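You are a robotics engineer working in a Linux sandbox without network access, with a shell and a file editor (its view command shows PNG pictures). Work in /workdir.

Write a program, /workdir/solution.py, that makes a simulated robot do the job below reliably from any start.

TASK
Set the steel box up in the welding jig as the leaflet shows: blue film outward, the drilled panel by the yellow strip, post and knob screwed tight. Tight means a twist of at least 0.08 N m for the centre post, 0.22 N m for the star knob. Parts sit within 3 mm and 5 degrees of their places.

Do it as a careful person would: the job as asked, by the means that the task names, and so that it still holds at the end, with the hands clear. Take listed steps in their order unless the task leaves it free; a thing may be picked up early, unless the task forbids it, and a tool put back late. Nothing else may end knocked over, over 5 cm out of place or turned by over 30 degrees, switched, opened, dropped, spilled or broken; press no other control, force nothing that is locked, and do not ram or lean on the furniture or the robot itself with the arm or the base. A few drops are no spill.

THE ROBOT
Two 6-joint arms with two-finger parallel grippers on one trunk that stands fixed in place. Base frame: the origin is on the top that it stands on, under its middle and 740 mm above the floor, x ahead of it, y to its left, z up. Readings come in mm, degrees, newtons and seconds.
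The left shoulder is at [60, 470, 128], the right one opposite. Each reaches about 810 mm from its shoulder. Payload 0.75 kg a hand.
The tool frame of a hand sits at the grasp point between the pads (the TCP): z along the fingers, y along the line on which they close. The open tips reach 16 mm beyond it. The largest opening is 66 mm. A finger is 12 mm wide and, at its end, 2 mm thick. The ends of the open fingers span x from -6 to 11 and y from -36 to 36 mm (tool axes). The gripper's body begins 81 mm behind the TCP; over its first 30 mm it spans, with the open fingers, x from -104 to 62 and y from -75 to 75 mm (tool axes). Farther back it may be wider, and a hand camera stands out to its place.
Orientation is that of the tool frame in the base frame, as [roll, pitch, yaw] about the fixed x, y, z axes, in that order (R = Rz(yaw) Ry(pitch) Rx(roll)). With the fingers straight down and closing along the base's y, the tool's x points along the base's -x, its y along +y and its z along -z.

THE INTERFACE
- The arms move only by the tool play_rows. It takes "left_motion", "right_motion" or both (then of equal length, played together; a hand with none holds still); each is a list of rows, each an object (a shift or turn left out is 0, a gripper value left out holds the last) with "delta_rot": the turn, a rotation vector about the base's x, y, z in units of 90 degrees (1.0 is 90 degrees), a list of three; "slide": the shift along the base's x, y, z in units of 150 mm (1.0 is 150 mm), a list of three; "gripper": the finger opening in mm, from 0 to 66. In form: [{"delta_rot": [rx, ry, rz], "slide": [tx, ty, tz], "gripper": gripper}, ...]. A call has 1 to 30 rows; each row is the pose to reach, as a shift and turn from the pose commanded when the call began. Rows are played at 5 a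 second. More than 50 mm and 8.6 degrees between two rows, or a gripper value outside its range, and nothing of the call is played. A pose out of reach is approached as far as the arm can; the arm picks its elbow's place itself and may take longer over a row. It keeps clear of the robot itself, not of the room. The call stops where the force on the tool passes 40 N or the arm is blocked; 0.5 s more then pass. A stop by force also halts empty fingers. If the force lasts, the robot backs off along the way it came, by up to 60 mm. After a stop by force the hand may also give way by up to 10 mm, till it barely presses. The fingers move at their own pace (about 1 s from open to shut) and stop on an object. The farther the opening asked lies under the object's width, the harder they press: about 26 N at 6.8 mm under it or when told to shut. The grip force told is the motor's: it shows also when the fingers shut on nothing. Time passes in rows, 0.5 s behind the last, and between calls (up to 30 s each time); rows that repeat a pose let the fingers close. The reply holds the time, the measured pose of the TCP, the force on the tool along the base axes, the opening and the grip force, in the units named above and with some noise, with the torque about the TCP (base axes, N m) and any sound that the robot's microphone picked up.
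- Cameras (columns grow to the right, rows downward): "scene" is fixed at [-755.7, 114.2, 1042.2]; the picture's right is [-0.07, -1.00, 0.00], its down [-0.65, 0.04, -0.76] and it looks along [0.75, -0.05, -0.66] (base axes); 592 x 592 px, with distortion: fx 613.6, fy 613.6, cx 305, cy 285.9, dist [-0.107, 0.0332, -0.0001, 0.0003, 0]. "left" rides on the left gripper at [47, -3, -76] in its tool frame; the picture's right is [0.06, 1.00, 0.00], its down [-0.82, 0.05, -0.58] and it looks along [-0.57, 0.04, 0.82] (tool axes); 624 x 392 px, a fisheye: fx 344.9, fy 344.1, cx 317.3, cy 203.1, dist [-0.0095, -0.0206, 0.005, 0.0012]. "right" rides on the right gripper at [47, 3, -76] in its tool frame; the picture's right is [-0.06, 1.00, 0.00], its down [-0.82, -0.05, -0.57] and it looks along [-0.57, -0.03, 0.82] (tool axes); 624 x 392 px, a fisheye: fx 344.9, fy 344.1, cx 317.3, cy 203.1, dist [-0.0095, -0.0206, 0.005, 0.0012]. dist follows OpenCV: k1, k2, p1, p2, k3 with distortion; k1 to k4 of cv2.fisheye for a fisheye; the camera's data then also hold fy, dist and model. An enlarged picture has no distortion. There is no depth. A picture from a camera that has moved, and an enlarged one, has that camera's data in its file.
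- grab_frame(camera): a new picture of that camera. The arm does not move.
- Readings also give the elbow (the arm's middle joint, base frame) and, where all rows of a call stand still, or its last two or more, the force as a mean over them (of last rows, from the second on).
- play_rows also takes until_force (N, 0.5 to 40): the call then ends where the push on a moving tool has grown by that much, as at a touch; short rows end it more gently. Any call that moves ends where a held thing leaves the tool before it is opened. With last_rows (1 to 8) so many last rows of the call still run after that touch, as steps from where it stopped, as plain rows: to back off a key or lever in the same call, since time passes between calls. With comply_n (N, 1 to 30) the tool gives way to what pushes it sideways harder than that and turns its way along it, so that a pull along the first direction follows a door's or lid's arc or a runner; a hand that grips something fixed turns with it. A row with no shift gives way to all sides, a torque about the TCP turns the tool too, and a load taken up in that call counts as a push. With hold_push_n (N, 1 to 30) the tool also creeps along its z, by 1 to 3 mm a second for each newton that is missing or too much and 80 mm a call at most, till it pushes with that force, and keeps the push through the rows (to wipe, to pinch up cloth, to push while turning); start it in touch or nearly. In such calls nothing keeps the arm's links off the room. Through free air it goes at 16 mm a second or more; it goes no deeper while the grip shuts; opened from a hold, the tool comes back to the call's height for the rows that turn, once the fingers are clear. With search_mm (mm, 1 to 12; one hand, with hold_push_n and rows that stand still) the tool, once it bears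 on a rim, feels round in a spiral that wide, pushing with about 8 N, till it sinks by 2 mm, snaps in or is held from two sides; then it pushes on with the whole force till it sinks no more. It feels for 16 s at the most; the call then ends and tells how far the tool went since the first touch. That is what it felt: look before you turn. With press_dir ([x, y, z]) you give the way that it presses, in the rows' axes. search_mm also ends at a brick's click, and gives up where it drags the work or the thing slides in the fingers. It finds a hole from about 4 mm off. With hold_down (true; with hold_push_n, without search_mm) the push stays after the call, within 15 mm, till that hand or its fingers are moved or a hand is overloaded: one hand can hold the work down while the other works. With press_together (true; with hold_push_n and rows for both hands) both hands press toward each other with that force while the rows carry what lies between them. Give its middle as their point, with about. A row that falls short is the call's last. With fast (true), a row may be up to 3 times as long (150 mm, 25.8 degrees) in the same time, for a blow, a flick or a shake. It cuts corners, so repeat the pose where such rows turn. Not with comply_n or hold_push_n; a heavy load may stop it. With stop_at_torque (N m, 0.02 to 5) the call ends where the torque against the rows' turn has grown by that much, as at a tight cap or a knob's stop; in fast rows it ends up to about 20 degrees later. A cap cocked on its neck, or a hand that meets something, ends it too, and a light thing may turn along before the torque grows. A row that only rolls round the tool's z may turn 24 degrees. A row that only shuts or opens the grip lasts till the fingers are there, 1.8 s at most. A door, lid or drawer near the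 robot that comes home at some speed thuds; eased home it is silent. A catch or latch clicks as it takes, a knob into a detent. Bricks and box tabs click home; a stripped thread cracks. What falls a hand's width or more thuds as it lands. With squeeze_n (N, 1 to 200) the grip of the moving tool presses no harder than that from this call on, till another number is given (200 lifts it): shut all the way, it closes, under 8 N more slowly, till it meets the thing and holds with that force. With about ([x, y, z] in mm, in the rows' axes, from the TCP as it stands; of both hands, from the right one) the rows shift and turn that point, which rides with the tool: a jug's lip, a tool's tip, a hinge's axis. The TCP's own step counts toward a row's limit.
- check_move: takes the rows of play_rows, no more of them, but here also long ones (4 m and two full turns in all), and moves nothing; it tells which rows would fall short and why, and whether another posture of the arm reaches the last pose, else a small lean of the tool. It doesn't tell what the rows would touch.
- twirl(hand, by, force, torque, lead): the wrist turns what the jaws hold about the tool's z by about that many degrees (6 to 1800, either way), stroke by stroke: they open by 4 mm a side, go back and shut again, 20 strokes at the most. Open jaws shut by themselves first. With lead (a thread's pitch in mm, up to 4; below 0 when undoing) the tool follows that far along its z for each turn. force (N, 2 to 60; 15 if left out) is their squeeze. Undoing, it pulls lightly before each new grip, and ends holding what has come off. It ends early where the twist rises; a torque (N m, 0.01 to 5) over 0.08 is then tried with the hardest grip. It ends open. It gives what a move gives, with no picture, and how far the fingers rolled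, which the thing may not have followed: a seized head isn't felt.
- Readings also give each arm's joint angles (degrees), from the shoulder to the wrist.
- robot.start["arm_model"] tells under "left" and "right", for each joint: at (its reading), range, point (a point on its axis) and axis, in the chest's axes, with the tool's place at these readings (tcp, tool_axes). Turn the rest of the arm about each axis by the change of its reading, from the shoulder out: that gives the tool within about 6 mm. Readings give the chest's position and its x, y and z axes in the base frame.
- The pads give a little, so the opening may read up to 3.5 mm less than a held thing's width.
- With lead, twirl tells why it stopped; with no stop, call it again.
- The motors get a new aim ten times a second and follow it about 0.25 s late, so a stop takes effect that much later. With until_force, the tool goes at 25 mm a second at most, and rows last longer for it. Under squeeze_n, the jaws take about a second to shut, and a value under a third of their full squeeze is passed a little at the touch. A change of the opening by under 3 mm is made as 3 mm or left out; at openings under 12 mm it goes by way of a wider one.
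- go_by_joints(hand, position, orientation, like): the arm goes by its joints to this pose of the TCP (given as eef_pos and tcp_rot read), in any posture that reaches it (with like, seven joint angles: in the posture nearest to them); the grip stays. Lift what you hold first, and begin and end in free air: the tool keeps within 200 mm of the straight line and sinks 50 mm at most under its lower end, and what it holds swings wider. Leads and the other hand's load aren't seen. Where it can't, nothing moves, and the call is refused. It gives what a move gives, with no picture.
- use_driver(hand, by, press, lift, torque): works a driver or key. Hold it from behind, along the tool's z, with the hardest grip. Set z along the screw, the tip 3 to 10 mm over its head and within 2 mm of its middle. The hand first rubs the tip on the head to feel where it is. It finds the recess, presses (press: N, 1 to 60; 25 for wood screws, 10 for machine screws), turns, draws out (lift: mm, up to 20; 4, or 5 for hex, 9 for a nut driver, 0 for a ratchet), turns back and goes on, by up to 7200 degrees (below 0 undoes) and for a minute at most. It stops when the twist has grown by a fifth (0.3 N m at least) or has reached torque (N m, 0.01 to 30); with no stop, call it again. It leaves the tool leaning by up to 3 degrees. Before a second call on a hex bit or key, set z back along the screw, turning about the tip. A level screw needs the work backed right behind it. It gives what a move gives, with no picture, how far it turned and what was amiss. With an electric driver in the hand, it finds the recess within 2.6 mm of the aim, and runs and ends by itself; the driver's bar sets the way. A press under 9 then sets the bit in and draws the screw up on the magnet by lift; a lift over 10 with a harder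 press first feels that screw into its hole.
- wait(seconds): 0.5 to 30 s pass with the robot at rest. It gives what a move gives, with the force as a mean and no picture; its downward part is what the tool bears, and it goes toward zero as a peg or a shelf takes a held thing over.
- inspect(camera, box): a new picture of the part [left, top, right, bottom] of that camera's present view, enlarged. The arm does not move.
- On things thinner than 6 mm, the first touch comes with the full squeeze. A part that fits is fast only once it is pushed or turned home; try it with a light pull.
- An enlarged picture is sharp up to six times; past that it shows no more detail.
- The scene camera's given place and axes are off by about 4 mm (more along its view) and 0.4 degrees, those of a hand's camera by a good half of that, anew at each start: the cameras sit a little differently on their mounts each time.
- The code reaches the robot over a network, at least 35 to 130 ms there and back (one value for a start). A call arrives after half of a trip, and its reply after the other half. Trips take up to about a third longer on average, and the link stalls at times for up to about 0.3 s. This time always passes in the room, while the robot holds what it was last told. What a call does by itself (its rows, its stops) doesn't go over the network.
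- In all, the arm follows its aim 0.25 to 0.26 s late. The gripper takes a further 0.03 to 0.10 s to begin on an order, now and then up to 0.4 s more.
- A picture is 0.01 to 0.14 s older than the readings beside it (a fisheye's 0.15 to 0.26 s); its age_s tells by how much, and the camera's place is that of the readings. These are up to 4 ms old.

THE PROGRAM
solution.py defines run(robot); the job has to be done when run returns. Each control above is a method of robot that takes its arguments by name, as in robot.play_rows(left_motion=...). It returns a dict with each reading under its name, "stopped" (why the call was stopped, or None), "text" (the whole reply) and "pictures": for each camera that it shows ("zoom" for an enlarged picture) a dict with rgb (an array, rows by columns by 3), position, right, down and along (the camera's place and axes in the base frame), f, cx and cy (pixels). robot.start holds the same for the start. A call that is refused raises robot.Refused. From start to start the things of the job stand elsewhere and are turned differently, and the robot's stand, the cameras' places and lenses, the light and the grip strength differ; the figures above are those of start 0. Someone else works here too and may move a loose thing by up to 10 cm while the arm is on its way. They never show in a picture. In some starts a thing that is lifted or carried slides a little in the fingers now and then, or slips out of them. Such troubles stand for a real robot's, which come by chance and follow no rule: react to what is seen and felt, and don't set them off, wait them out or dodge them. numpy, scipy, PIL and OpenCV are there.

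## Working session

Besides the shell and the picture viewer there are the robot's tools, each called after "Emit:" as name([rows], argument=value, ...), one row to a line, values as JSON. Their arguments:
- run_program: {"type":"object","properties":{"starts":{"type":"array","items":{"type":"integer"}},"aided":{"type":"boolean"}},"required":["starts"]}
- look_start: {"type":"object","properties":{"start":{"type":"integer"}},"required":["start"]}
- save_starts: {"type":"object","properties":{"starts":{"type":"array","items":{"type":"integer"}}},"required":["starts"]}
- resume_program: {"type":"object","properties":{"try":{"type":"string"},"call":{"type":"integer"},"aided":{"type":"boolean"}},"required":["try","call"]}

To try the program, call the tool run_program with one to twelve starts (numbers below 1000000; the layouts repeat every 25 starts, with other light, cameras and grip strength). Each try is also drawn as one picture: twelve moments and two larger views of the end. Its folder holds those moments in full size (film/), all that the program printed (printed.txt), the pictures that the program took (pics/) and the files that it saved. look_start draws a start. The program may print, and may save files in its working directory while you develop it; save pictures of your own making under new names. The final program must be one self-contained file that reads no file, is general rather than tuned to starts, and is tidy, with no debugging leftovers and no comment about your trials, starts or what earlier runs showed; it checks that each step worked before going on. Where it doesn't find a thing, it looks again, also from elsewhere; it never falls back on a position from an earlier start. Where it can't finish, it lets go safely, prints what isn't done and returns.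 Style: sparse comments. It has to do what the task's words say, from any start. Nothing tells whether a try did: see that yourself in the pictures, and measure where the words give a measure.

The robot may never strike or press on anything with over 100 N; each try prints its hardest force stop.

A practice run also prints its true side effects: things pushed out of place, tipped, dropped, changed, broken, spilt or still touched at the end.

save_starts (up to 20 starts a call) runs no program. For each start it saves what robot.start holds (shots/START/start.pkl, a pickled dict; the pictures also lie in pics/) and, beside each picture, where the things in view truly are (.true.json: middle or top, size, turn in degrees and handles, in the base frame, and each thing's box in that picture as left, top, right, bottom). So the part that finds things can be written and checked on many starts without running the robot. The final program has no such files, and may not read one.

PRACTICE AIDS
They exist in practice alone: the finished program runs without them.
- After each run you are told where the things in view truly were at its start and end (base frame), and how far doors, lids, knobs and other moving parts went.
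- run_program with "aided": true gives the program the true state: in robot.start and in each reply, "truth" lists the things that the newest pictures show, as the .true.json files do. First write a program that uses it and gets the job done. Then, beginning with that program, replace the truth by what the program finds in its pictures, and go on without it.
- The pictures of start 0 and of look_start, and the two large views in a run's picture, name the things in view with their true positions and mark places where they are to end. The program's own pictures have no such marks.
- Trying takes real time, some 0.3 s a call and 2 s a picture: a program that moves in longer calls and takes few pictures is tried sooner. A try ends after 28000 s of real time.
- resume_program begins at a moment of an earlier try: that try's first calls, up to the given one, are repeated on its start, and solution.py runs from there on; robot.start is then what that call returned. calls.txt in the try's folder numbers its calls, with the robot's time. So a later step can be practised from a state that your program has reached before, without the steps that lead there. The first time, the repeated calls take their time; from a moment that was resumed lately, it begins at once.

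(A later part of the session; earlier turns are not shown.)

```bash
cd /workdir && cat src/j_plan.py src/k_eyes.py
```

```text
def lean(T):
    return angle(T[:3, 2], -Z)


def backed(T, distance):
    return T @ pose(-Z * distance)


class Seat:
    """Where a part is to go: poses on a base, and the heights over them at which it has to enter something."""

    def __init__(self, base, poses, gates=(), hover=None, bulge=0.0, plumb=False):
        self.base, self.poses, self.gates, self.bulge, self.plumb = base, poses, gates, bulge, plumb
        self.hover = hover or max(gates, default=0) + 22

    def goal(self, k):
        return self.poses[k] if self.base is None else self.base.T @ self.poses[k]

    def over(self, k, rise, aside=(0, 0)):
        return shifted(self.goal(k) @ pose((*aside, 0)), Z * rise)


class Planner:
    """Weighs holds and places by the arm's reach and the room round the hand."""

    STEEPEST = 61.0
    STANDOFF = 50.0

    def __init__(self, arm, world):
        self.arm, self.world = arm, world
        self.barred = []

    def strain(self, poses, obstacles, opening, load):
        """How awkward it is to go through these poses; infinite where it cannot be done."""
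        balls, reach, room = hand_points(opening), 30.0, 25.0
        if any(far < 12 and turn < 5 for far, turn in (gap(poses[0], T) for T in self.barred)):
            return math.inf
        postures = []
        for T in poses:
            postures.append(self.arm.model.joints(T, load))
            reach = min(reach, slack(postures[-1]))
            if reach < 0.3:
                return math.inf
        for T in poses:
            room = min(room, obstacles.around(T, balls, limit=25))
            if room < 6.2:
                return math.inf
        if np.ptp(postures, axis=0).max() > 40 or obstacles.around_arm(postures[0], self.arm.shoulder) < 10:
            return math.inf
        return 5 / (1.5 + reach) + 3 / (room - 5) + (lean(poses[0]) / 40) ** 2

    def standoff(self, T):
        return shifted(backed(T, self.STANDOFF), Z * lean(T) / 4)

    def lift(self, part):
        """How far a part has to go straight up to be free; a ring may sit round the post."""
        post = self.world.post
        threaded = post.base and norm((part.centre - post.centre)[:2]) < 8
        return max(25.0, apply(post.T, Z * 125)[2] - part.T[2, 3]) if threaded else 25.0

    def taking(self, part, T, width, obstacles):
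        """The cost of taking a part with the tool at T, and the opening to come with."""
        for spare, extra in ((16, 0.0), (9, 0.7)):
            opening = min(66.0, width + spare)
            way = [T, backed(T, 12), backed(T, 25), self.standoff(T)]
            cost = self.strain(way, obstacles, opening, 0.0)
            if cost < math.inf:
                lifts = slack(self.arm.model.joints(shifted(T, Z * 25), part.mass)) > 0
                return cost + extra if lifts else math.inf, opening
        return math.inf, 66.0

    def placing(self, part, G, width, seat, obstacles):
        """The cost of the best of a seat's poses for a part held in this way, and that pose's number."""
        options = [(math.inf, 0)]
        for k in range(len(seat.poses)):
            T = seat.goal(k) @ G
            if lean(T) < (4 if seat.plumb else self.STEEPEST) and (lean(T) / 40) ** 2 + 0.3 < min(options)[0]:
                way = [T, backed(T, 20), self.standoff(T), shifted(T, Z * 15), shifted(T, Z * seat.hover)]
                options.append((self.strain(way, obstacles, min(66.0, width + 8), part.mass), k))
        return min(options)

    def stopovers(self, part, most=180.0):
        """Seats on the bare table where a part can be taken anew, tilted by so much at most; the most upright first."""
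        w = self.world
        if part in w.panels:
            yield Seat(w.rack, [slot @ pose(R=rz(a)) for slot in w.free_slots() for a in (0, 180)], (18,), hover=95)
            return
        spots = w.bare_spots(part)
        for R in sorted((R for R, _ in part.rests), key=lambda R: -R[2, 2]):
            tilt = angle(R[:, 2], Z)
            # A tilted part is laid crosswise to the arm, which can then lean over it from either end.
            poses = [part.lying(rz(a) @ R, spot) for spot in spots for a in ANY_WAY
                     if abs(unit(spot - self.arm.shoulder)[:2] @ (rz(a) @ R)[:2, 2]) < 0.55]
            if poses and tilt < min(most, 100):
                yield Seat(None, poses)

    def choose(self, part, seat):
        """The best way to take a part for a seat: cost, grip, the tool's pose on the part, opening; or None."""
        around, without = self.world.obstacles(), self.world.obstacles(part)
        options, chosen = [], (math.inf,)
        for grip in part.grips:
            least = min(lean(seat.goal(k) @ grip.G) for k in range(len(seat.poses)))
            starts = [S @ grip.G for S in part.spins if lean(part.T @ S @ grip.G) < self.STEEPEST]
            if starts and least < self.STEEPEST:
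                options.append((grip.cost + (least / 40) ** 2 + min(lean(part.T @ G) / 40 for G in starts) ** 2, grip, starts))
        for bound, grip, starts in sorted(options, key=lambda o: o[0]):
            if bound + 1.0 > chosen[0]:
                break
            takes = [(*self.taking(part, part.T @ G, grip.width, around), G) for G in starts]
            cost, opening, G = min(takes, key=lambda t: t[0])
            if cost < math.inf:
                cost += grip.cost + self.placing(part, grip.G, grip.width, seat, without)[0]
                if cost < chosen[0]:
                    chosen = cost, grip, G, opening
        return chosen if chosen[0] < math.inf else None


def aimed(point, distance, R, given):
    """The tool's pose with these axes at which a point shows clear of the fingers."""
    sight = R @ rot(Y * -15) @ Z
    return pose(point - distance * sight - R @ given[:3, 3], R)


class Scout:
    """Moves the arm about and keeps the knowledge of the table up to date."""

    HIGH = 305.0
    TOUR = ((5, 400), (0, 600), (-22, 600), (-45, 470), (-72, 580), (-68, 380), (-95, 520), (-92, 270))

    def __init__(self, robot):
        self.robot = robot
        self.arm = Arm(robot, "left")
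        self.world = World(self.arm)
        self.views = []
        self.held, self.G = None, None

    def balls(self, opening=None):
        balls = hand_points(max(self.arm.opening, opening or 0))
        if self.held:
            balls = np.vstack([balls, with_radius(apply(inv(self.G), self.held.skin), 0)])
        return balls

    def go(self, T, grip=None, beyond=()):
        """Go to a pose by a free way; False if there is none, or the robot would not go on beyond it."""
        arm = self.arm
        way = route(arm, self.world.obstacles(self.held), arm.q, arm.joints(T), self.balls(grip))
        say('no way' if way is None else 'go %d' % len(way))  #dev
        if way is None or not arm.allows(way + [arm.joints(U) for U in beyond]):
            return False
        arm.sweep(way, grip)
        return True

    def screens(self, *skip):
        if self.held:
            self.held.T = self.arm.T @ inv(self.G)
        return self.world.screens(*skip)

    def park_other_arm(self):
        other = Arm(self.robot, "right")
        if abs(other.q[0]) > 20:
            w = (other.read[:3, 3] - other.shoulder) * (1, 1, 0)
            q = backward(shifted(other.read, unit(w) * min(0, 380 - norm(w)) + Z * (330 - other.read[2, 3])),
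                         other.shoulder)
            other.sweep([q, q * (0, 1, 1, 1, 1, 0)])

    def overhead(self, point, yaw, tilt=0.0, toward=0.0):
        """The pose above everything from which a point of the table shows; None where the arm cannot take it."""
        arm = self.arm
        R = downward(yaw, tilt, toward)
        T = aimed(point, 0, R, arm.lens.given)
        sight = R @ rot(Y * -15) @ Z
        T = shifted(T, sight * (self.HIGH - T[2, 3]) / sight[2])
        if slack(arm.model.joints(T, 0)) > 3 and self.world.obstacles().around(T, self.balls()) > 20:
            return T
        return None

    def view_from_above(self, point, turn=0):
        bearing = heading(point - self.arm.shoulder)
        for tilt in (0, 10, 20, 30, 40):
            for side in (0, -30, -60, 180) if tilt else (0,):
                T = self.overhead(point, bearing + turn + side % -180, tilt, bearing + side)
                if T is not None and self.go(T, 66):
                    self.views = self.views[-19:] + [self.arm.look()]
                    return self.views[-1:]
        return []

    def tour(self, turn=0):
        views = []
        for bearing, distance in self.TOUR:
            views += self.view_from_above(self.arm.shoulder * (1, 1, 0) + rz(bearing) @ X * distance, turn)
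        return views

    def fit_stack(self, view, base, start, sigma, reaches):
        """Fit the jig or the rack, together with the parts in it."""
        return refine([view], self.world.group(base), start, sigma, reaches, self.screens(*self.world.stack(base)))

    def get_bearings(self):
        """Find the jig, and learn from sights of it how the hand and its camera truly stand."""
        arm, jig = self.arm, self.world.jig
        self.park_other_arm()
        arm.fix_aim()
        arm.look()
        arm.sweep([arm.joints(raised(arm.T, self.HIGH, arm.shoulder))], 66)
        self.scene = View(self.robot.grab_frame(camera="scene")["pictures"]["scene"])
        seen = find_jig(self.scene, jig.shape).T
        jig.T = arm.model.origin = levelled(seen, FEET)
        out = heading(jig.centre - arm.shoulder)
        for yaw, tilt, toward in ((0, 0, 0), (80, 0, 0), (160, 15, 0), (90, 20, 90), (0, 20, -60),
                                  (-80, 15, 0), (-160, 0, 0), (-90, 20, -90), (0, 20, 0)):
            T = self.overhead(jig.T[:3, 3], out + yaw, tilt, out + toward)
            if T is None or not self.go(T):
                continue
            if not arm.model.mount.any():
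                arm.grip(35)
                close = arm.look(apply(arm.T, Z * TIPS), 40)
                tips = find_fingertips(close, arm.opening)
                arm.model.mount -= deviation(tips.T, close.tool)[:3] * (tips.share > 0.8)
                arm.grip(66)
            self.views.append(arm.look())
            self.learn(self.views[-1], 60 if len(arm.model.sights) < 3 else 24)
        if len(arm.model.sights) < 4 or not arm.model.mount.any():
            raise Trouble("the hand's camera does not show the jig and the fingers well enough")
        for view in self.tour():
            self.learn(view, 24)
        for view in self.views:
            view.tool = arm.model.tool(view.q, 0)
            view.T = view.tool @ arm.model.camera(view.given)
        self.scene.T = jig.T @ inv(seen) @ self.scene.T
        self.scene_fix = jig.T @ inv(seen)

    def learn(self, view, reach):
        """Fit the bare jig to a picture in which it may lie so many pixels off, and correct the arm's model by it."""
        jig, tries = self.world.jig, []
        for yaw in np.arange(-(reach // 20), reach // 20 + 1) * 2.0:
            T = turned(jig.T, rz(yaw))
            score, start, end = best_shift(view, jig.shape, T, reach, self.screens(jig), 2.7)
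            tries.append((score, swing(view, T, start, end)))
        fit = best(self.fit_stack(view, jig, T, LOOSE, (6, 6, 4, 3, 2)) for _, T in sorted(tries, key=lambda t: -t[0])[:2])
        say('learn', round(fit.share, 2), fit.count)  #dev
        if fit.share > 0.66 and fit.count > 150:
            self.arm.model.learn(view.q, 0, view, fit)
            jig.T = self.arm.model.jig()

    def take_stock(self, views):
        """Find in these pictures whatever has no known place."""
        w = self.world
        if w.leaflet.T is None:
            w.leaflet.T = levelled(find_leaflet(views, w.leaflet.shape, w.jig.centre).T)
        if w.rack.T is None:
            w.rack.T = find_rack(views, w)
        panels = [p for p in w.panels if p.T is None]
        if panels and w.rack.T is not None:
            sort_panels(views, panels, w)
        for group in ([w.board], w.blocks, [w.post], [w.ring], [w.cover], [w.washer], [w.knob]):
            lost = [t for t in group if t.T is None]
            if lost == [w.post] and w.board.T is not None:
                w.post.T = find_on_peg(views, w.post, w)
                lost = lost * (w.post.T is None)
            if lost:
                for thing, T in zip(lost, find_things(views, lost[0], w, len(lost))):
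                    thing.T = T
                    say('found', thing)  #dev
        w.ground += [t.centre[:2] for t in w.known()]

    def views_round(self, point):
        return [view for turn in (0, 80, -80) for view in self.view_from_above(point * (1, 1, 0), turn)]

    def seek(self, part):
        """Look for a part round its last place, then everywhere."""
        if part.last is not None:
            self.take_stock(self.views_round(part.last))
        for turn in (0, 70):
            if part.T is None:
                self.take_stock(self.tour(turn) + self.view_from_above(self.world.jig.centre, turn))
        if part.T is None:
            raise Trouble("the %s is not to be found" % part.name)

    def follow_rack(self, views, reach, yaws):
        """Find the rack again near its last place; False if it does not show there."""
        w = self.world
        others = self.screens(*w.stack(w.rack))
        fit = best(self.fit_stack(view, w.rack, T, (5, 5, 1, 0.2, 0.2, 3), (8, 6, 4, 3, 2)) for view in views
                   for T in [w.rack.T] + [T for _, T in search(view, w.group(w.rack), w.rack.T, reach, yaws, others)[:2]])
        say('rack', round(fit.share, 2), fit.count, deviation(fit.T, w.rack.T))  #dev
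        if fit.share > 0.55:
            w.move(w.rack, fit.T)
        return fit.share > 0.55

    def review(self, view, part):
        """Bring a part and its neighbours up to date from a close picture; False if the part is not there."""
        w = self.world
        if part.base is w.rack and not self.follow_rack([view], 10, (0,)):
            self.follow_rack(self.views_round(w.rack.centre), 110, range(-30, 31, 3))
            return False
        for thing in [part] + w.known(part, w.trunk, w.jig, w.rack):
            others = self.screens(thing)
            if thing is not part and (thing.base or norm(thing.centre - part.centre) > thing.radius + 130
                                      or shown(view, thing, thing.T, others)[1] < 0.3):
                continue
            if thing in w.panels:
                fit = refine([view], thing.shape, thing.T, (1.5, 0.7, 0.1, 1, 0.05, 0.7), (6, 4, 3, 2), others)
            else:
                fit = polish(view, thing, thing.T, others, thing in w.parts and thing.propped)
                if thing is part and (fit.share < 0.85 or part in (w.ring, w.washer, w.knob)):
                    fresh = fit_at(view, part, part.centre, 8, w.levels(part.centre, part), others)
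                    fit = fresh if fresh.score > fit.score + 0.08 * fit.count else fit
            say('review', thing, round(fit.share, 2), fit.count, deviation(fit.T, thing.T))  #dev
            if fit.share > 0.62:
                thing.T = fit.T if thing in w.parts else levelled(fit.T, fit.T[2, 3])
            elif thing is part:
                w.lose(part)
                self.take_stock([view] * (part not in w.panels))
                return False
        return True

    def anchor(self, view, base):
        """Refit the jig or the rack to a picture, which takes up what the arm's model misses in this posture."""
        start = self.arm.model.jig() if base is self.world.jig else base.T
        fit = self.fit_stack(view, base, start, (0.7, 0.7, 0.7, 0.1, 0.1, 0.2), (5, 4, 3, 2))
        say('anchor', round(fit.share, 2), fit.count, deviation(fit.T, start))  #dev
        if fit.share > 0.6 and fit.count > 80 and gap(fit.T, start)[0] < 3.5:
            self.world.move(base, fit.T)

    def from_afar(self):
        """An enlarged picture of the jig from the fixed camera, if it shows enough of it."""
        jig = self.world.jig
        c = self.scene.project(jig.centre + Z * 45)
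        half = 150 * self.scene.f[0] / norm(jig.centre - self.scene.T[:3, 3])
        box = [int(v) for v in (*(c - half), *(c + half))]
        view = View(self.robot.inspect(camera="scene", box=box)["pictures"]["zoom"])
        view.T = self.scene_fix @ view.T
        view.screens = [(make_hand(self.arm.opening), self.arm.T)]
        fit = self.fit_stack(view, jig, jig.T, (3, 3, 3, 0.2, 0.2, 0.2), (8, 6, 4, 3, 2))
        view.T = jig.T @ inv(fit.T) @ view.T
        keep(view, 'afar')  #dev
        say('afar', round(fit.share, 2), fit.count, deviation(fit.T, jig.T))  #dev
        return [view] if fit.share > 0.5 else []

    def fit_in_hand(self, views):
        """Measure how the part sits in the fingers; False if it does not show there."""
        part, tool = self.held, self.arm.T
        others = self.screens(part)
        # A panel shows the hand's camera little more than its edge.
        sure = 0.15 if part in self.world.panels and len(views) == 1 else 1.0

        def fitted(x, z, turn, reaches):
            T = tool @ pose((x, 0, z + 8), rot(Y * turn)) @ pose(Z * -8) @ inv(self.G)
            return refine(views, part.shape, T, (3 * sure, 0.6, 3 * sure, 1.5, 4 * sure, 1.5), reaches, others, tool)

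        fit = fitted(0, 0, 0, (5, 4, 3, 2))
        for tries in (((0, 0, 0),), itertools.product((0, -4, 4), (0, 5), (0, -7, 7, -18, 18))):
            if fit.share < 0.85 and sure == 1:
                slid = best(fitted(*t, (16, 11, 7, 4, 3, 2)) for t in tries)
                fit = slid if slid.score > fit.score + 0.15 * slid.count and slid.count > 0.9 * fit.count else fit
        say('in hand', part.name, round(fit.share, 2), fit.count, deviation(fit.T @ self.G, tool))  #dev
        if fit.share > 0.55:
            self.G = inv(fit.T) @ tool
        return fit.share > 0.55
```

```bash
cd /workdir && cat src/l_hands.py src/m_job.py src/z_dev.py build.py ed.py
```

```text
class Handler(Scout):
    """Takes parts and sets them down."""

    PROBES = ((0, 0), (0, 0), (0, 0.9), (0, -0.9), (1.2, 0), (-1.2, 0))

    def __init__(self, robot):
        super().__init__(robot)
        self.planner = Planner(self.arm, self.world)
        self.width, self.clear = 0.0, 0.0

    @property
    def tip(self):
        """The foot of the held part in the tool's frame."""
        return inv(self.G)[:3, 3]

    def approach(self, part, seats):
        """Stand off a part, ready to take it for the first of these seats that it can be brought to."""
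        arm, planner = self.arm, self.planner
        for _ in range(6):
            if part.T is None:
                self.seek(part)
            choice = next(filter(None, (planner.choose(part, seat) for seat in seats())), None)
            if choice is None:
                raise Trouble("the %s cannot be taken where it lies" % part.name)
            cost, grip, G, opening = choice
            T = part.T @ G
            say('plan', part, 'cost %.1f width %d opening %d lean %d' % (cost, grip.width, opening, lean(T)), arm.joints(T))  #dev
            if not self.go(planner.standoff(T), opening, [T]):
                planner.barred.append(T)
                continue
            if not self.review(arm.look(), part):
                continue
            far, turn = gap(part.T @ G, T)
            if far < 8 and turn < 5:
                cost, fitting = planner.taking(part, part.T @ G, grip.width, self.world.obstacles())
                if cost < math.inf:
                    return grip, G, fitting
        raise Trouble("the %s is not where it was seen" % part.name)

    def take(self, part, seats):
        arm = self.arm
        grip, G, opening = self.approach(part, seats)
        T = part.T @ G
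        lift = self.planner.lift(part)
        arm.fix_aim()
        arm.line(backed(T, 24), grip=opening)
        arm.settle(backed(T, 22), Z * TIPS, (0.8, 0.8, 1.5, 1, 1, 1))
        for back in (10, 0):
            if arm.creep(backed(T, back), Z * TIPS, (0.5, 0.5, 0.5, 0.8, 0.8, 1)) > 3.8:
                raise Trouble("the fingers met something on their way to the %s" % part.name)
        arm.settle(T, Z * TIPS, (0.8, 0.8, 0.8, 1.2, 1.2, 1.2), 2)
        say('at grip', arm.miss(T, Z * TIPS))  #dev
        self.width = arm.grip(0)
        say('gripped', self.width, arm.miss(T, Z * TIPS))  #dev
        if not grip.width - 4.5 < self.width < grip.width + 2.5:
            arm.grip(opening)
            raise Trouble("the %s was missed" % part.name)
        self.held, self.width, part.base = part, grip.width, None
        slid = inv(part.T @ G) @ arm.T
        self.G = G @ pose(slid[:3, 3] * (1, 0, 1), rot(rotvec(slid[:3, :3]) * Y))
        arm.load = part.mass
        T = arm.T
        self.clear = T[2, 3] + lift
        if not arm.line(shifted(T, Z * lift), 7):
            raise Trouble("the %s does not come free" % part.name)
        say('lifted', arm.miss(shifted(T, Z * lift), Z * TIPS), arm.opening)  #dev

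    def destination(self, seats):
        """The first of these seats that the held part can be brought to, and the number of its pose."""
        obstacles = self.world.obstacles(self.held)
        for seat in seats:
            cost, k = self.planner.placing(self.held, self.G, self.width, seat, obstacles)
            if cost < math.inf:
                return seat, k
        raise Trouble("the %s cannot be set down as it is held" % self.held.name)

    def sight(self, seat):
        """Measure where the seat is and how the part sits in the fingers."""
        views, afar = [self.arm.look()], self.held in self.world.panels and seat.base is self.world.jig
        if seat.base:
            self.anchor(views[0], seat.base)
        if not (afar and self.fit_in_hand(views + self.from_afar()) or self.fit_in_hand(views)) and seat.base:
            raise Trouble("the %s does not show in the fingers" % self.held.name)

    def lower(self, at, end):
        """Go down in short strokes to a height, or till the part bears on something; the height that was reached."""
        arm, tip = self.arm, self.tip
        height = -arm.miss(at(0), tip)[2]
        for _ in range(8):
            step = (height - end) / max(1, math.ceil((height - end) / 10))
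            lag = arm.creep(at(height - step), tip, (0.45, 0.45, 0.8, 0.5, 0.5, 25 / self.held.radius))
            say('stroke', round(height - step, 1), round(lag, 1), arm.miss(at(height - step), tip), vec(*arm.reply['left_force']))  #dev
            height = -arm.miss(at(0), tip)[2]
            if lag > 2.8 or height < end + 2:
                break
        return height

    def enter(self, seat, k, gate):
        """Thread the held part through a gate, feeling about for it if it catches."""
        arm, part = self.arm, self.held
        within = (0.4, 0.4, 1.2, 0.8, 0.8, min(0.8, 25 / part.radius))
        for aside in self.PROBES:
            def at(rise):
                return seat.over(k, rise, aside) @ self.G

            if gap(arm.T, at(gate + 3))[0] > 8:
                arm.line(at(gate + 5), 9)
            arm.settle(at(gate + 3), self.tip, within)
            self.sight(seat)
            arm.settle(at(gate + 3), self.tip, within)
            say('at gate', gate, aside, arm.miss(at(gate + 3), self.tip))  #dev
            height = self.lower(at, max(gate - 6, -1))
            if height < max(gate - 3, 1.5):
                return at, height
            arm.line(shifted(arm.T, Z * 6))
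        raise Trouble("the %s does not go in" % part.name)

    def insert(self, seat, k):
        """Bring the held part into a seat."""
        arm, part = self.arm, self.held

        def at(rise, aside=0.0):
            return seat.over(k, rise, (0, aside)) @ self.G

        if not self.go(at(seat.hover, seat.bulge), beyond=[at(0)]):
            self.planner.barred.append(at(0))
            raise Trouble("there is no way to the place of the %s" % part.name)
        self.clear = arm.T[2, 3]
        arm.fix_aim()
        self.sight(seat)
        if seat.bulge:
            arm.settle(at(74, seat.bulge), self.tip, (0.8, 0.8, 2, 1, 1, 1))
            arm.line(at(seat.gates[0] + 5, seat.bulge), 7)
        way, height = at, seat.hover
        for gate in seat.gates:
            way, height = self.enter(seat, k, gate)
        if height > 30 or not seat.gates:
            arm.line(way(9), 9)
            height = 9.0
        if height > 0.5:
            height = self.lower(way, -1 if seat.base else -3)
        if seat.base:
            self.sight(seat)
            far, turn = gap(arm.T @ inv(self.G), seat.goal(k))
            say('landed', round(height, 1), deviation(arm.T @ inv(self.G), seat.goal(k)))  #dev
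            if far > 3.5 or turn > 3.5:
                raise Trouble("the %s does not go home" % part.name)

    def release(self):
        arm, part = self.arm, self.held
        part.T = arm.T @ inv(self.G)
        arm.grip(min(66, self.width + 10))
        self.held, arm.load = None, 0.0
        T = part.T @ self.G
        arm.line(backed(T, 20), 7)
        arm.line(self.planner.standoff(T))

    def recover(self):
        """After a mishap, get the hand clear and find out what became of the part in it."""
        arm, part = self.arm, self.held
        if part and arm.grip(0) < self.width / 2.5:
            part.T = arm.T @ inv(self.G)
            self.world.lose(part)
            self.held, arm.load = None, 0.0
            arm.grip(min(66, self.width + 10))
        say('recover', arm.opening, bool(self.held))  #dev
        with contextlib.suppress(Trouble):
            if not self.held and arm.T[2, 3] < 170:
                arm.line(backed(arm.T, 20), 7)
            arm.line(raised(arm.T, self.clear if self.held else min(arm.T[2, 3] + 30, 200), arm.shoulder), 7)
        arm.fix_aim()
        if self.held:
            self.fit_in_hand([arm.look()])


def spun(height, step=15):
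    return [pose(Z * height, rz(a)) for a in range(0, 360, step)]


def block_pose(side):
    """Side 0 faces away from the yellow strip, side 2 lies along it."""
    R = rz(90 * side)
    return pose(R @ vec(0, PINS[1 - side % 2] - 9.55, PLATE), R)


def panel_pose(side):
    return block_pose(side) @ pose((0, -11.5, 5))


class Job(Handler):
    """The steps of the leaflet."""

    def locate(self, part, place, plumb=False):
        """Look at a part that should sit at a place in the jig; its pose in the jig, or None if it does not show."""
        jig = self.world.jig
        for turn in (None, 60, -60):
            for view in [self.arm.look()] if turn is None else self.view_from_above(apply(jig.T, place[:3, 3]), turn):
                part.T = jig.T @ place
                self.anchor(view, jig)
                T, others = jig.T @ place, self.screens(part)
                starts = [shifted(T, Z * rise) for rise in ((0, 2, 4) if plumb else (0,))]
                if part is self.world.knob:
                    starts = [U for S in starts for _, U in search(view, part.shape, S, 0.5, range(0, 60, 5), others)[:1]]
                sigma = (0.4, 0.4, 4, 0.3, 0.3, 5) if plumb else (1.5, 1.5, 1.5, 1.5, 1.5, 1.5)
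                fit = best(refine([view], part.shape, S, sigma, (6, 4, 3, 2), others, pose(apply(S, part.middle))) for S in starts)
                say('check', part.name, round(fit.share, 2), fit.count, deviation(fit.T, T))  #dev
                if fit.share > 0.6 and fit.count > 25:
                    part.T = fit.T
                    return inv(jig.T) @ fit.T
        self.world.lose(part)
        return None

    def sits(self, part, place):
        """Check that a part has come to rest at its place in the jig."""
        T = self.locate(part, place)
        if T is None or norm(T[:3, 3] - place[:3, 3]) > 2.8 or angle(T[:3, 2], Z) > 4:
            return False
        part.base = self.world.jig
        part.T = part.base.T @ levelled(T, place[2, 3])
        return True

    def mount(self, part, seat):
        """Get a part into a seat, by way of the table if need be; the number of the pose that it took."""
        planner, misses = self.planner, 0
        planner.barred = []
        TAG[0] = part.name  #dev

        def targets(most=180.0):
            yield from [seat] * (misses < 2)
            yield from planner.stopovers(part, most)

        for _ in range(6):
            try:
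                if not self.held:
                    misses = 0
                    self.take(part, lambda: targets(angle(part.T[:3, 2], Z) + 10))
                target, k = self.destination(targets())
                self.insert(target, k)
                self.release()
                if target is not seat:
                    part.base = target.base
                elif self.sits(part, seat.poses[k]):
                    say('MOUNTED', part.name, loud=True)  #dev
                    return k
                else: say('TROUBLE not in place', part.name, loud=True)  #dev
            except Trouble as mishap:
                say('TROUBLE', mishap, loud=True)  #dev
                misses += 1
                self.recover()
        raise Trouble("the %s cannot be brought to its place" % part.name)

    def screw(self, part, level, hold, width, torque):
        """Turn a part down its thread, till the wrist bears a torque and the part sits on its level."""
        arm, jig = self.arm, self.world.jig
        axis = vec(*-arm.model.x[24:26], 0)
        TAG[0] = 'screw'  #dev

        def over(rise, roll):
            T = pose(apply(jig.T, Z * (level + hold + rise)), downward(0))
            return T @ pose(R=rz(roll - arm.joints(T)[5])) @ pose(-axis)

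        if not self.go(over(50, -150), min(66, width + 24), [over(0, -150)]):
            raise Trouble("there is no way to the %s" % part.name)
        arm.settle(over(25, -150), axis, (0.8, 0.8, 1.5, 1, 1, 2))
        for _ in range(9):
            roll = -150
            arm.settle(over(0, roll), axis, (0.45, 0.45, 1, 0.6, 0.6, 3))
            say('centred', arm.miss(over(0, roll), axis), _ or truth(self, part))  #dev
            arm.grip(0)
            free = arm.roll(roll + 300, stop_at_torque=0.6 * torque)
            say('rolled', free, arm.q[5], arm.twist, arm.opening, arm.miss(over(0, arm.q[5]), axis), free or truth(self, part))  #dev
            if not free:
                for limit in (0.1, 0.1, 0.14, 0.18, 0.25) if width < 20 else (0.2, 0.25, 0.3, 0.35, 0.4):
                    went = arm.send([arm.aim @ pose(R=rz(1.0 * k + 1)) for k in range(20)], stop_at_torque=limit)
                    say('proof', limit, went, arm.q[5], arm.twist, arm.mean_twist(1), arm.opening, arm.miss(over(0, arm.q[5]), axis), truth(self, part))  #dev
            arm.grip(min(66, width + 14))
            if not free:
                say('opened', truth(self, part))
                for sign in (1, -1):
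                    arm.send([arm.aim @ pose(R=rz(sign * k)) for k in range(8)])
                    say('stiction', arm.twist, arm.mean_twist())
            if not free:
                break
            arm.roll(roll)
        arm.line(over(50, arm.q[5]), 9)
        arm.fix_aim()
        part.base = None
        T = self.locate(part, pose(Z * level), True)
        if T is None or T[2, 3] > level + 2:
            raise Trouble("the %s does not go down its thread" % part.name)
        part.T, part.base = jig.T @ levelled(T, level), jig
        say('TIGHT', part.name, loud=True)  #dev

    def assemble(self):
        w = self.world
        jig = w.jig
        TAG[0] = 'calib'  #dev
        self.get_bearings()
        self.take_stock(self.views)
        say('lost', [p.name for p in w.parts if p.T is None], loud=True)  #dev
        self.mount(w.post, Seat(jig, spun(PLATE + 4), (7,)))
        self.screw(w.post, PLATE, 60, 16, 0.18)
        self.mount(w.ring, Seat(jig, spun(PLATE), (117, 72)))
        free = [block_pose(side) for side in range(4)]
        for block in sorted(w.blocks, key=lambda b: 0 if b.T is None else heading(b.centre - self.arm.shoulder)):
            free.pop(self.mount(block, Seat(jig, free, (16,))))
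        self.mount(w.drilled, Seat(jig, [panel_pose(2)], (23,)))
        self.mount(w.plain, Seat(jig, [panel_pose(0)], (23,)))
        free = [panel_pose(1), panel_pose(3)]
        for panel in w.short:
            free.pop(self.mount(panel, Seat(jig, free, (23,), hover=92, bulge=3.5)))
        self.mount(w.cover, Seat(jig, spun(PLATE + 69, 180), (42, 6)))
        self.mount(w.washer, Seat(jig, spun(PLATE + 99), (18,)))
        self.mount(w.knob, Seat(jig, spun(PLATE + 113), (4,), plumb=True))
        self.screw(w.knob, PLATE + 109, 29, 40, 0.38)


def run(robot):
    job = Job(robot)
    try:
        job.assemble()
    except Trouble as trouble:
        print("Not finished:", trouble)
    except Exception: traceback.print_exc(file=sys.stdout)  #dev
    dump()  #dev


import pickle, time, traceback, sys
LOG = []
np.set_printoptions(precision=2, suppress=True, linewidth=200)
_look, _note = Arm.look, Arm.note
TAG = ['']; NOW = [0.0]; CELL = [None]; CALLS = [0]; TRUTH = []
_out = open('say.txt', 'w')
def _fmt(a):
    if isinstance(a, Thing): return a.name + ('(lost)' if a.T is None else '(%.0f,%.0f,%.1f t%.0f y%.0f)' % (*a.centre, angle(a.T[:3, 2], Z), heading(a.T[:3, 0])))
    if isinstance(a, np.ndarray): return '[' + ' '.join('%.1f' % v for v in a.ravel()) + ']'
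    if isinstance(a, tuple): return ' '.join(map(_fmt, a))
    if isinstance(a, float): return '%.2f' % a
    return str(a)
def say(*a, loud=False):
    s = '%.0f v%d ' % (NOW[0], sum(e['kind'] == 'view' for e in LOG) - 1) + _fmt(a)
    _out.write(s + '\n'); _out.flush()
    if loud: print(s)
    c = CELL[0]
    if c is not None:
        for e in LOG[::-1]:
            if e['kind'] == 'view':
                if c.held and e.get('tool') is not None and gap(e['tool'], c.arm.T)[0] < 0.5: c.held.T = c.arm.T @ inv(c.G)
                if abs(e['t'] - NOW[0]) < 0.01 or 'after' not in e: e['after'] = [None if t.T is None else t.T.copy() for t in allthings(c.world)]
                break
def allthings(w): return [w.jig, w.leaflet, w.rack, w.board] + w.parts
def keep(v, tag=None, arm=None):
    c = CELL[0]
    LOG.append(dict(kind='view', tag=tag or TAG[0], rgb=cv2.imencode('.png', v.rgb)[1], T=v.T, f=v.f, c=v.c, dist=v.dist, fisheye=v.fisheye, q=getattr(v, 'q', None), tool=getattr(v, 'tool', None),
                    given=getattr(v, 'given', None), opening=arm and arm.opening, t=NOW[0], load=arm and arm.load, G=c and c.G, held=c and c.held and c.world.parts.index(c.held),
                    before=c and [None if t.T is None else t.T.copy() for t in allthings(c.world)]))
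def _look2(self, *a, **k):
    v = _look(self, *a, **k); keep(v, None, self)
    return v
def _note2(self, r):
    _note(self, r); NOW[0] = r['t']
    if self.side == 'left':
        LOG.append(dict(kind='move', tag=TAG[0], t=r['t'], q=self.q, goal=getattr(self, 'goal', None), way=getattr(self, 'way', None), bias=getattr(self, 'bias', None), load=self.load,
                        T=self.T, F=r.get('left_mean force', r['left_force']), M=r['left_moment'], opening=self.opening, grip=r['left_grip_force'], stopped=r['stopped'], text=r['text']))
        if r['stopped'] or 'out of reach' in r['text'] or 'sound' in r['text'].lower(): say('REPLY', r['stopped'], ' | '.join(l for l in r['text'].splitlines() if not l.startswith(('left', 'right', 'chest', 't:')))[:400])
_send = Arm.send
def _send2(self, *a, **k):
    r = _send(self, *a, **k)
    if self.side == 'left' and LOG[-1]['kind'] == 'move': LOG[-1]['aim'] = self.aim; LOG[-1]['rows'] = len(a[0])
    return r
Arm.look, Arm.note, Arm.send = _look2, _note2, _send2
_init = Scout.__init__
def _init2(self, robot):
    _init(self, robot); CELL[0] = self
Scout.__init__ = _init2
def dump(**k):
    c = CELL[0]
    pickle.dump(dict(log=LOG, x=c.arm.model.x, mount=c.arm.model.mount, jig=c.world.jig.T, end=[t.T for t in allthings(c.world)], **k), open('log.pkl', 'wb'))
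_gf = None
def truth(c, part):
    r = c.robot.grab_frame(camera='left') if 'truth' in c.robot.start else {}
    return str([(t['centre'], t['yaw'], t['tilt']) for t in r.get('truth', []) if t['name'].split()[-1] == part.name.split()[-1]])
import sys,glob
fs=sorted(glob.glob('/workdir/src/[a-y]_*.py'))
if len(sys.argv)>1: fs+=['/workdir/src/z_dev.py']+[f for f in sys.argv[1:] if f!='dev']
txt=''.join(open(f).read() for f in fs)
if len(sys.argv)==1: txt=''.join(l for l in txt.splitlines(True) if not l.rstrip().endswith('#dev'))
open('/workdir/solution.py','w').write(txt)
compile(open('/workdir/solution.py').read(),'solution.py','exec')
def sub(f,*pairs):
    f='/workdir/'+f if '.py' in f and ('/' in f or f.startswith(('exp','dev','build','t'))) else __import__('glob').glob('/workdir/src/'+f+'*')[0]
    s=open(f).read()
    for a,b in zip(pairs[::2],pairs[1::2]):
        assert a in s,(f,a)
        s=s.replace(a,b)
    open(f,'w').write(s)
def cut(f,a,b,new):
    f=__import__('glob').glob('/workdir/src/'+f+'*')[0]; s=open(f).read(); i=s.index(a); j=s.index(b,i) if b else len(s)
    open(f,'w').write(s[:i]+new+s[j:])
```

```bash
cd /workdir && cat dev.py && cat sv.py hv.py mv.py && grep -l "true.json" *.py
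```

```text
import glob,json,pickle,sys,os
from PIL import Image
for _f in sorted(glob.glob('/workdir/src/[a-y]_*.py')): exec(compile(open(_f).read(),_f,'exec'))
np.set_printoptions(precision=2,suppress=True,linewidth=200)
def loadpic(f):
    d=json.load(open(f.replace('.png','.json'))); d['rgb']=np.array(Image.open(f).convert('RGB')); return d
def save(f,im): Image.fromarray(im).save(f)
def draw(view,items,scale=1,others=()):
    im=cv2.resize(view.rgb,None,fx=scale,fy=scale,interpolation=cv2.INTER_CUBIC)
    cs,_=cv2.findContours((~view.free).astype(np.uint8),cv2.RETR_LIST,cv2.CHAIN_APPROX_SIMPLE)
    cv2.drawContours(im,[(c*scale).astype(np.int32) for c in cs],-1,(0,120,255),1)
    for it in items:
        sh,T=it[:2]; col=it[2] if len(it)>2 else (0,255,0)
        _,uv,n=outline(view,sh,T,others)
        for u in uv:
            x,y=np.round((u+0.5)*scale-0.5).astype(int); im[max(y,0):y+1+(scale>1),max(x,0):x+1+(scale>1)]=col
    return im
def grid(ims,cols,f):
    h=max(i.shape[0] for i in ims);w=max(i.shape[1] for i in ims); rows=(len(ims)+cols-1)//cols
    W=np.zeros((h*rows,w*cols,3),np.uint8)
    for k,i in enumerate(ims): W[h*(k//cols):h*(k//cols)+i.shape[0],w*(k%cols):w*(k%cols)+i.shape[1]]=i
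    save(f,W)
def bundle(build,p,obs,free,iters=4,reach=2.5,sigma=(20,20,20,5,5,5),damp=2.0):
    p=dict(p)
    for it in range(iters):
        sh=build(p); alt=[build({**p,k:p[k]+1e-3}) for k in free]
        H=np.eye(len(free))*damp; g=np.zeros(len(free)); shares=[]
        for o in obs:
            v,T=o[:2]; oth=o[2] if len(o)>2 else ()
            f=refine([v],sh,T,sigma,(3,2),oth); T=o[1]=f.T; shares.append(f.share)
            P,uv,n=outline(v,sh,T,oth)
            if len(P)<10: continue
            off,st=edge_offsets(v,uv,n,reach)
            w=np.clip((st-v.grain)/(3*v.grain),0,1)*np.maximum(1-(off/(reach*1.1))**2,0)**2; k=w.argmax(1); i=np.arange(len(P)); w=w[i,k]; off=off[i,k]
            sl=np.stack([((v.project(apply(T,P+0.05*e))-uv)*n).sum(1)/0.05 for e in np.eye(3)],1); Jp=np.hstack([sl,np.cross(P,sl)*np.pi/180])
            cols=[]
            for a in alt:
                P2,uv2,_=outline(v,a,T,oth)
                if len(P2)!=len(P) or np.abs(P2-P).max()>0.05:
                    j=((P[:,None]-P2[None])**2).sum(2).argmin(1); ok=np.abs(P2[j]-P).max(1)<0.05
                    cols.append(((uv2[j]-uv)*n).sum(1)/1e-3*ok)
                else: cols.append(((uv2-uv)*n).sum(1)/1e-3)
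            Jk=np.stack(cols,1); A=Jp.T@(Jp*w[:,None])+np.diag(1/np.square(sigma)); B=Jp.T@(Jk*w[:,None]); Ai=np.linalg.inv(A)
            H+=Jk.T@(Jk*w[:,None])-B.T@Ai@B; g+=Jk.T@(w*off)-B.T@Ai@(Jp.T@(w*off))
        d=np.linalg.solve(H,g)
        for k,x in zip(free,d): p[k]+=x
        print(it,round(np.mean(shares),3),{k:round(float(p[k]),2) for k in free})
    return p
def qof(r,side='left'):
    j=r[side+'_joint angles']; g=-1 if side=='left' else 1
    return vec(g*j[0],j[1]+CRANK,j[3]-CRANK,g*j[4],j[5],g*j[6])
def mkview(e):
    T=e['T']; v=View(dict(rgb=cv2.imdecode(e['rgb'],1),position=T[:3,3],right=T[:3,0],down=T[:3,1],along=T[:3,2],f=e['f'][0],fy=e['f'][1],cx=e['c'][0],cy=e['c'][1],dist=e['dist'],model='fisheye' if e['fisheye'] else ''))
    v.q,v.tool,v.given,v.opening,v.tag,v.t,v.e=e['q'],e['tool'],e['given'],e['opening'],e['tag'],e['t'],e; v.mask_fingers(v.tool,v.opening+1.2*(e['load']>0)); return v
def loadlog(d): return pickle.load(open(f'/workdir/runs/{d}/log.pkl','rb'))
def views(L,tag=""): return [mkview(e) for e in L['log'] if e['kind']=='view' and e['tag'].startswith(tag)]
def recal(L,vs):
    m=Calibration(vec(60,470,128)); m.x=L['x']; m.mount=L['mount']
    for v in vs:
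        v.tool=m.tool(v.q,v.e['load']); v.T=v.tool@m.camera(v.given); v.mask_fingers(v.tool,v.opening)
    return vs
def over(view,items,size=400,others=(),box=None):
    x0,y0,w,h=box or (0,0,view.w,view.h); k=size/w
    im=cv2.resize(np.ascontiguousarray(view.rgb[y0:y0+h,x0:x0+w]),None,fx=k,fy=k,interpolation=cv2.INTER_AREA if k<1 else cv2.INTER_CUBIC)
    for it in items:
        _,uv,n=outline(view,it[0],it[1],others)
        for u in uv: cv2.circle(im,tuple(int(a) for a in ((u-(x0,y0)+.5)*k-.5)*8),5,it[2] if len(it)>2 else (0,255,0),-1,cv2.LINE_AA,3)
    return im

def recal(L,vs):
    if 'newx' not in L:
        m=Calibration(vec(60,470,128)); m.mount=L['mount']; m.origin=shifted(L['jig'],Z*(FEET-L['jig'][2,3])); m.x=L['x'].copy(); m.x[30:]=0
        if L['jig'][2,3]<1:
            jig=make_jig()
            for v in views(L,'calib')[3:]+views(L,'survey'):
                f=refine([v],jig,L['jig'],LOOSE,(8,6,4,3,2))
                if f.share>.68 and f.count>150: m.learn(v.q,0,v,f)
        L['newx']=m
    m=L['newx']
    for v in vs:
        v.tool=m.tool(v.q,v.e['load']); v.T=v.tool@m.camera(v.given); v.mask_fingers(v.tool,v.opening)
    return vs

def say(*a,**k): pass
def keep(*a,**k): pass
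import types
def world_at(L,e,key='after'):
    w=World(types.SimpleNamespace(shoulder=vec(60,470,128)))
    for t,T in zip([w.jig,w.leaflet,w.rack,w.board]+w.parts,e.get(key) or e['before']): t.T=T
    return w
def getview(L,n):
    e=[e for e in L['log'] if e['kind']=='view'][n]
    if e['tool'] is not None: return mkview(e)
    T=e['T']; v=View(dict(rgb=cv2.imdecode(e['rgb'],1),position=T[:3,3],right=T[:3,0],down=T[:3,1],along=T[:3,2],f=e['f'][0],fy=e['f'][1],cx=e['c'][0],cy=e['c'][1],dist=e['dist'])); v.e=e; return v
def showviews(d,ns,size=624,cols=2,plain=False,box=None):
    L=loadlog(d); ims=[]
    for n in ns:
        v=getview(L,n); w=world_at(L,v.e); bx=box or (0,0,v.w,v.h); k=size/bx[2]
        im=over(v,[],size,box=bx)
        if not plain:
          for t in w.known(w.trunk):
            _,uv,_=outline(v,t.shape,t.T,w.screens(t))
            for u in uv[::2]: cv2.circle(im,tuple(int(a) for a in ((u-bx[:2]+.5)*k-.5)*8),4,(0,255,0) if isinstance(t,Part) else (255,0,255),-1,cv2.LINE_AA,3)
        cv2.putText(im,str(n),(4,16),0,.55,(255,255,0),2); ims.append(im)
    grid(ims,cols,'/tmp/a.png')
TAG=['']
def goodbad(v,shape,T,size,box,others=()):
    im=over(v,[],size,box=box); k=size/box[2]
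    P,uv,n=outline(v,shape,T,others); off,st=edge_offsets(v,uv,n,2)
    near=max(1.1,0.3*v.f[0]/norm(T[:3,3]-v.T[:3,3]))
    ok=((np.abs(off)<near)&(st>v.grain*1.5)).any(1)
    for u,g in zip(uv,ok): cv2.circle(im,tuple(int(a) for a in ((u-box[:2]+.5)*k-.5)*8),12,(0,255,0) if g else (0,200,255),-1,cv2.LINE_AA,3)
    return im
def heldview(d,n):
    L=loadlog(d); v=getview(L,n); w=world_at(L,v.e); return v,w,w.parts[v.e['held']]
from dev import *
kw=eval('dict('+(sys.argv[3] if len(sys.argv)>3 else '')+')')
showviews(sys.argv[1],eval(sys.argv[2]),**kw)
from dev import *
ims=[]
for a in sys.argv[1:]:
    d,n=a.split(':'); d=d.replace('_','_start'); v,w,p=heldview(d,int(n))
    box=(0,0,592,592) if v.e['tool'] is None else (180,60,270,270) if p.radius<65 else (116,0,392,392)
    if v.e['tool'] is None: box=(0,0,v.w,v.h)
    ims.append(goodbad(v,p.shape,p.T,420,box,w.screens(p)))
grid(ims,3,'/tmp/a.png')
from dev import *
L=loadlog(sys.argv[1]); a,b=map(float,sys.argv[2:4])
for e in L['log']:
    if e['kind']=='move' and a<=e['t']<=b: print('%.1f'%e['t'],e.get('rows'),'q',e['q'].round(1),'q-goal',(e['q']-e['goal']).round(2),'bias',e['bias'].round(1),'F',np.round(e['F']),e['opening'],e['stopped'] or '')
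t16.py
t3.py
tab.py
```

```bash
cd /workdir && ls runs | tail -12 && tail -40 runs/026_start9/say.txt | cut -c1-200 && ls shots/9 shots/9/pics && cat shots/9/pics/*scene*.true.json | head -c 2500
```

```text
022_start0
023_start0
023_start1
024_start0
024_start1
024_start2
025_start0
025_start1
025_start2
026_start0
026_start2
026_start9
776 v90 lifted [1.2 3.8 -8.6 1.2 -0.4 -0.3] 23.60
776 v90 go 2
781 v91 anchor 0.00 0 [0.0 -0.0 0.0 0.0 0.0 0.0]
781 v91 in hand cover 0.80 147 [0.3 -0.3 0.0 -1.1 -0.1 1.0]
788 v92 anchor 0.00 0 [0.0 -0.0 0.0 0.0 0.0 0.0]
788 v92 in hand cover 0.86 163 [-0.7 0.2 1.8 -0.1 1.4 -0.3]
792 v92 at gate 42 0 0 [-0.4 -0.1 -0.7 -0.0 -0.7 0.0]
793 v92 stroke 36.00 3.10 [-2.9 1.5 -3.2 0.2 0.2 -0.8] [2.5 -1.6 -3.2]
802 v93 anchor 0.00 0 [0.0 -0.0 0.0 0.0 0.0 0.0]
802 v93 in hand cover 0.88 167 [-0.0 0.1 -0.0 -0.0 -0.0 0.0]
806 v93 at gate 42 0 0 [-0.3 -0.1 -0.3 -0.4 -0.7 -0.1]
807 v93 stroke 36.00 1.90 [-1.6 0.5 -2.3 -0.2 -0.0 -0.5] [1.9 -1.8 -2.2]
808 v93 stroke 36.00 1.60 [-0.2 0.2 -1.6 -0.4 -0.5 -0.4] [-2.1 1.3 -4.0]
812 v94 anchor 0.82 88 [0.3 -1.4 -0.5 -0.1 0.1 -0.1]
812 v94 in hand cover 0.90 154 [0.0 0.0 0.0 -0.0 0.0 0.0]
821 v94 at gate 6 0 0 [-0.2 -0.0 -1.5 -0.4 -1.2 -0.1]
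822 v94 stroke 5.30 1.20 [-1.2 0.6 -1.3 -0.2 -0.6 -0.3] [1.6 -0.7 -2.3]
824 v94 stroke 0.00 1.50 [-1.3 0.6 -1.9 0.1 -0.1 -0.3] [0.1 0.1 -1.6]
825 v94 stroke -1.00 1.50 [-1.0 0.5 -0.8 -0.1 -0.5 -0.4] [-3.1 1.6 -3.7]
825 v95 anchor 0.92 189 [0.2 -1.4 -0.4 -0.1 0.1 -0.0]
825 v95 in hand cover 0.85 145 [0.1 -0.0 -0.2 -0.2 0.2 -0.2]
825 v95 landed -0.20 [0.3 -0.9 -0.0 0.7 0.4 0.4]
831 v96 anchor 0.92 379 [0.2 -0.7 -0.2 -0.0 0.1 -0.0]
831 v96 check cover 0.60 128 [-0.0 -0.6 -0.1 1.7 2.1 -0.8]
831 v96 MOUNTED cover
831 v96 plan washer(730,320,4.2 t0 y-0) cost 5.1 width 30 opening 46 lean 29 [-12.4 69.2 28.9 -1.5 48.7 1.0]
831 v96 go 1
837 v97 review washer(730,320,4.2 t0 y-0) 0.92 147 [-1.1 0.8 -0.5 0.1 0.3 -0.0]
837 v97 TROUBLE the washer cannot be taken where it lies
837 v97 recover 45.60 False
847 v97 TROUBLE the washer cannot be taken where it lies
847 v97 recover 45.60 False
857 v97 TROUBLE the washer cannot be taken where it lies
857 v97 recover 45.60 False
866 v97 TROUBLE the washer cannot be taken where it lies
866 v97 recover 45.60 False
874 v97 TROUBLE the washer cannot be taken where it lies
874 v97 recover 45.60 False
882 v97 TROUBLE the washer cannot be taken where it lies
882 v97 recover 45.60 False
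shots/9:
pics
start.pkl

shots/9/pics:
000_left.json
000_left.png
000_left.true.json
000_right.json
000_right.png
000_right.true.json
000_scene.json
000_scene.png
000_scene.true.json
{"time_s": 0.0, "things": [{"name": "slotted block", "centre": [109.0, -6.0, 14.0], "size": [56.0, 41.0, 28.0], "yaw": -64.0, "tilt": 0, "foot_top_z": [0.0, 28.0], "box": [369, 216, 400, 239]}, {"name": "drilled side panel", "centre": [485.0, 537.0, 45.0], "size": [150.0, 2.0, 70.0], "yaw": -54.0, "tilt": 0, "foot_top_z": [10.0, 80.0], "box": [237, 392, 323, 478]}, {"name": "slotted block", "centre": [131.0, 147.0, 14.0], "size": [56.0, 41.0, 28.0], "yaw": -120.0, "tilt": 0, "foot_top_z": [0.0, 28.0], "box": [390, 250, 414, 278]}, {"name": "short side panel", "centre": [448.0, 510.0, 45.0], "size": [100.0, 2.0, 70.0], "yaw": -54.0, "tilt": 0, "foot_top_z": [10.0, 80.0], "box": [272, 382, 329, 448]}, {"name": "slotted block", "centre": [127.0, 302.0, 14.0], "size": [56.0, 41.0, 28.0], "yaw": -102.0, "tilt": 0, "foot_top_z": [0.0, 28.0], "box": [423, 294, 451, 324]}, {"name": "long side panel", "centre": [522.0, 564.0, 45.0], "size": [150.0, 2.0, 70.0], "yaw": -54.0, "tilt": 0, "foot_top_z": [10.0, 80.0], "box": [214, 411, 301, 501]}, {"name": "slotted block", "centre": [344.0, 15.0, 14.0], "size": [56.0, 41.0, 28.0], "yaw": -156.0, "tilt": 0, "foot_top_z": [0.0, 28.0], "box": [270, 232, 302, 259]}, {"name": "short side panel", "centre": [411.0, 483.0, 45.0], "size": [100.0, 2.0, 70.0], "yaw": -54.0, "tilt": 0, "foot_top_z": [10.0, 80.0], "box": [292, 364, 348, 428]}, {"name": "purge ring", "centre": [502.0, 204.0, 7.0], "size": [42.0, 42.0, 14.0], "yaw": 30.0, "tilt": 0, "foot_top_z": [0.0, 14.0], "box": [216, 303, 239, 323]}, {"name": "top cover", "centre": [169.0, -145.0, 15.0], "size": [154.0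, 111.0, 30.0], "yaw": -110.0, "tilt": 0, "foot_top_z": [0.0, 30.0], "box": [315, 187, 363, 223]}, {"name": "thrust washer", "centre": [738.0, 320.0, 5.0], "size": [30.0, 30.0, 10.0], "yaw": -77.0, "tilt": 0, "foot_top_z": [0.0, 10.0], "box": [87, 372, 106, 389]}, {"name": "centre post", "centre": [717.0, 458.0, 70.0], "size": [16.0, 16.0, 116.0], "yaw": -138.0, "tilt": 0, "foot_top_z": [12.0, 129.0], "box": [92, 380, 117, 444]}, {"name": "star knob", "centre": [532.0, 289.0, 12.0], "size": [40.0, 36.0, 24.0], "yaw": -135.0, "tilt": 0, "foot_top_z": [0.0, 24.0], "box": [206, 332, 229, 353]}, {"name": "panel rack", "centre": [467.0, 524.0, 14.0], "size": [180.0, 80.0, 28.0], "yaw": -144.0, "tilt": 0, "foot_top_z": [0.0, 28.0], "box": [226, 393, 348, 500]}, {"name": "leaflet", "centre": [572.0, 41.0, 133.0], "size": [420.0, 193.0, 265.0], "yaw": -135.0, "tilt": 0, "foo
```

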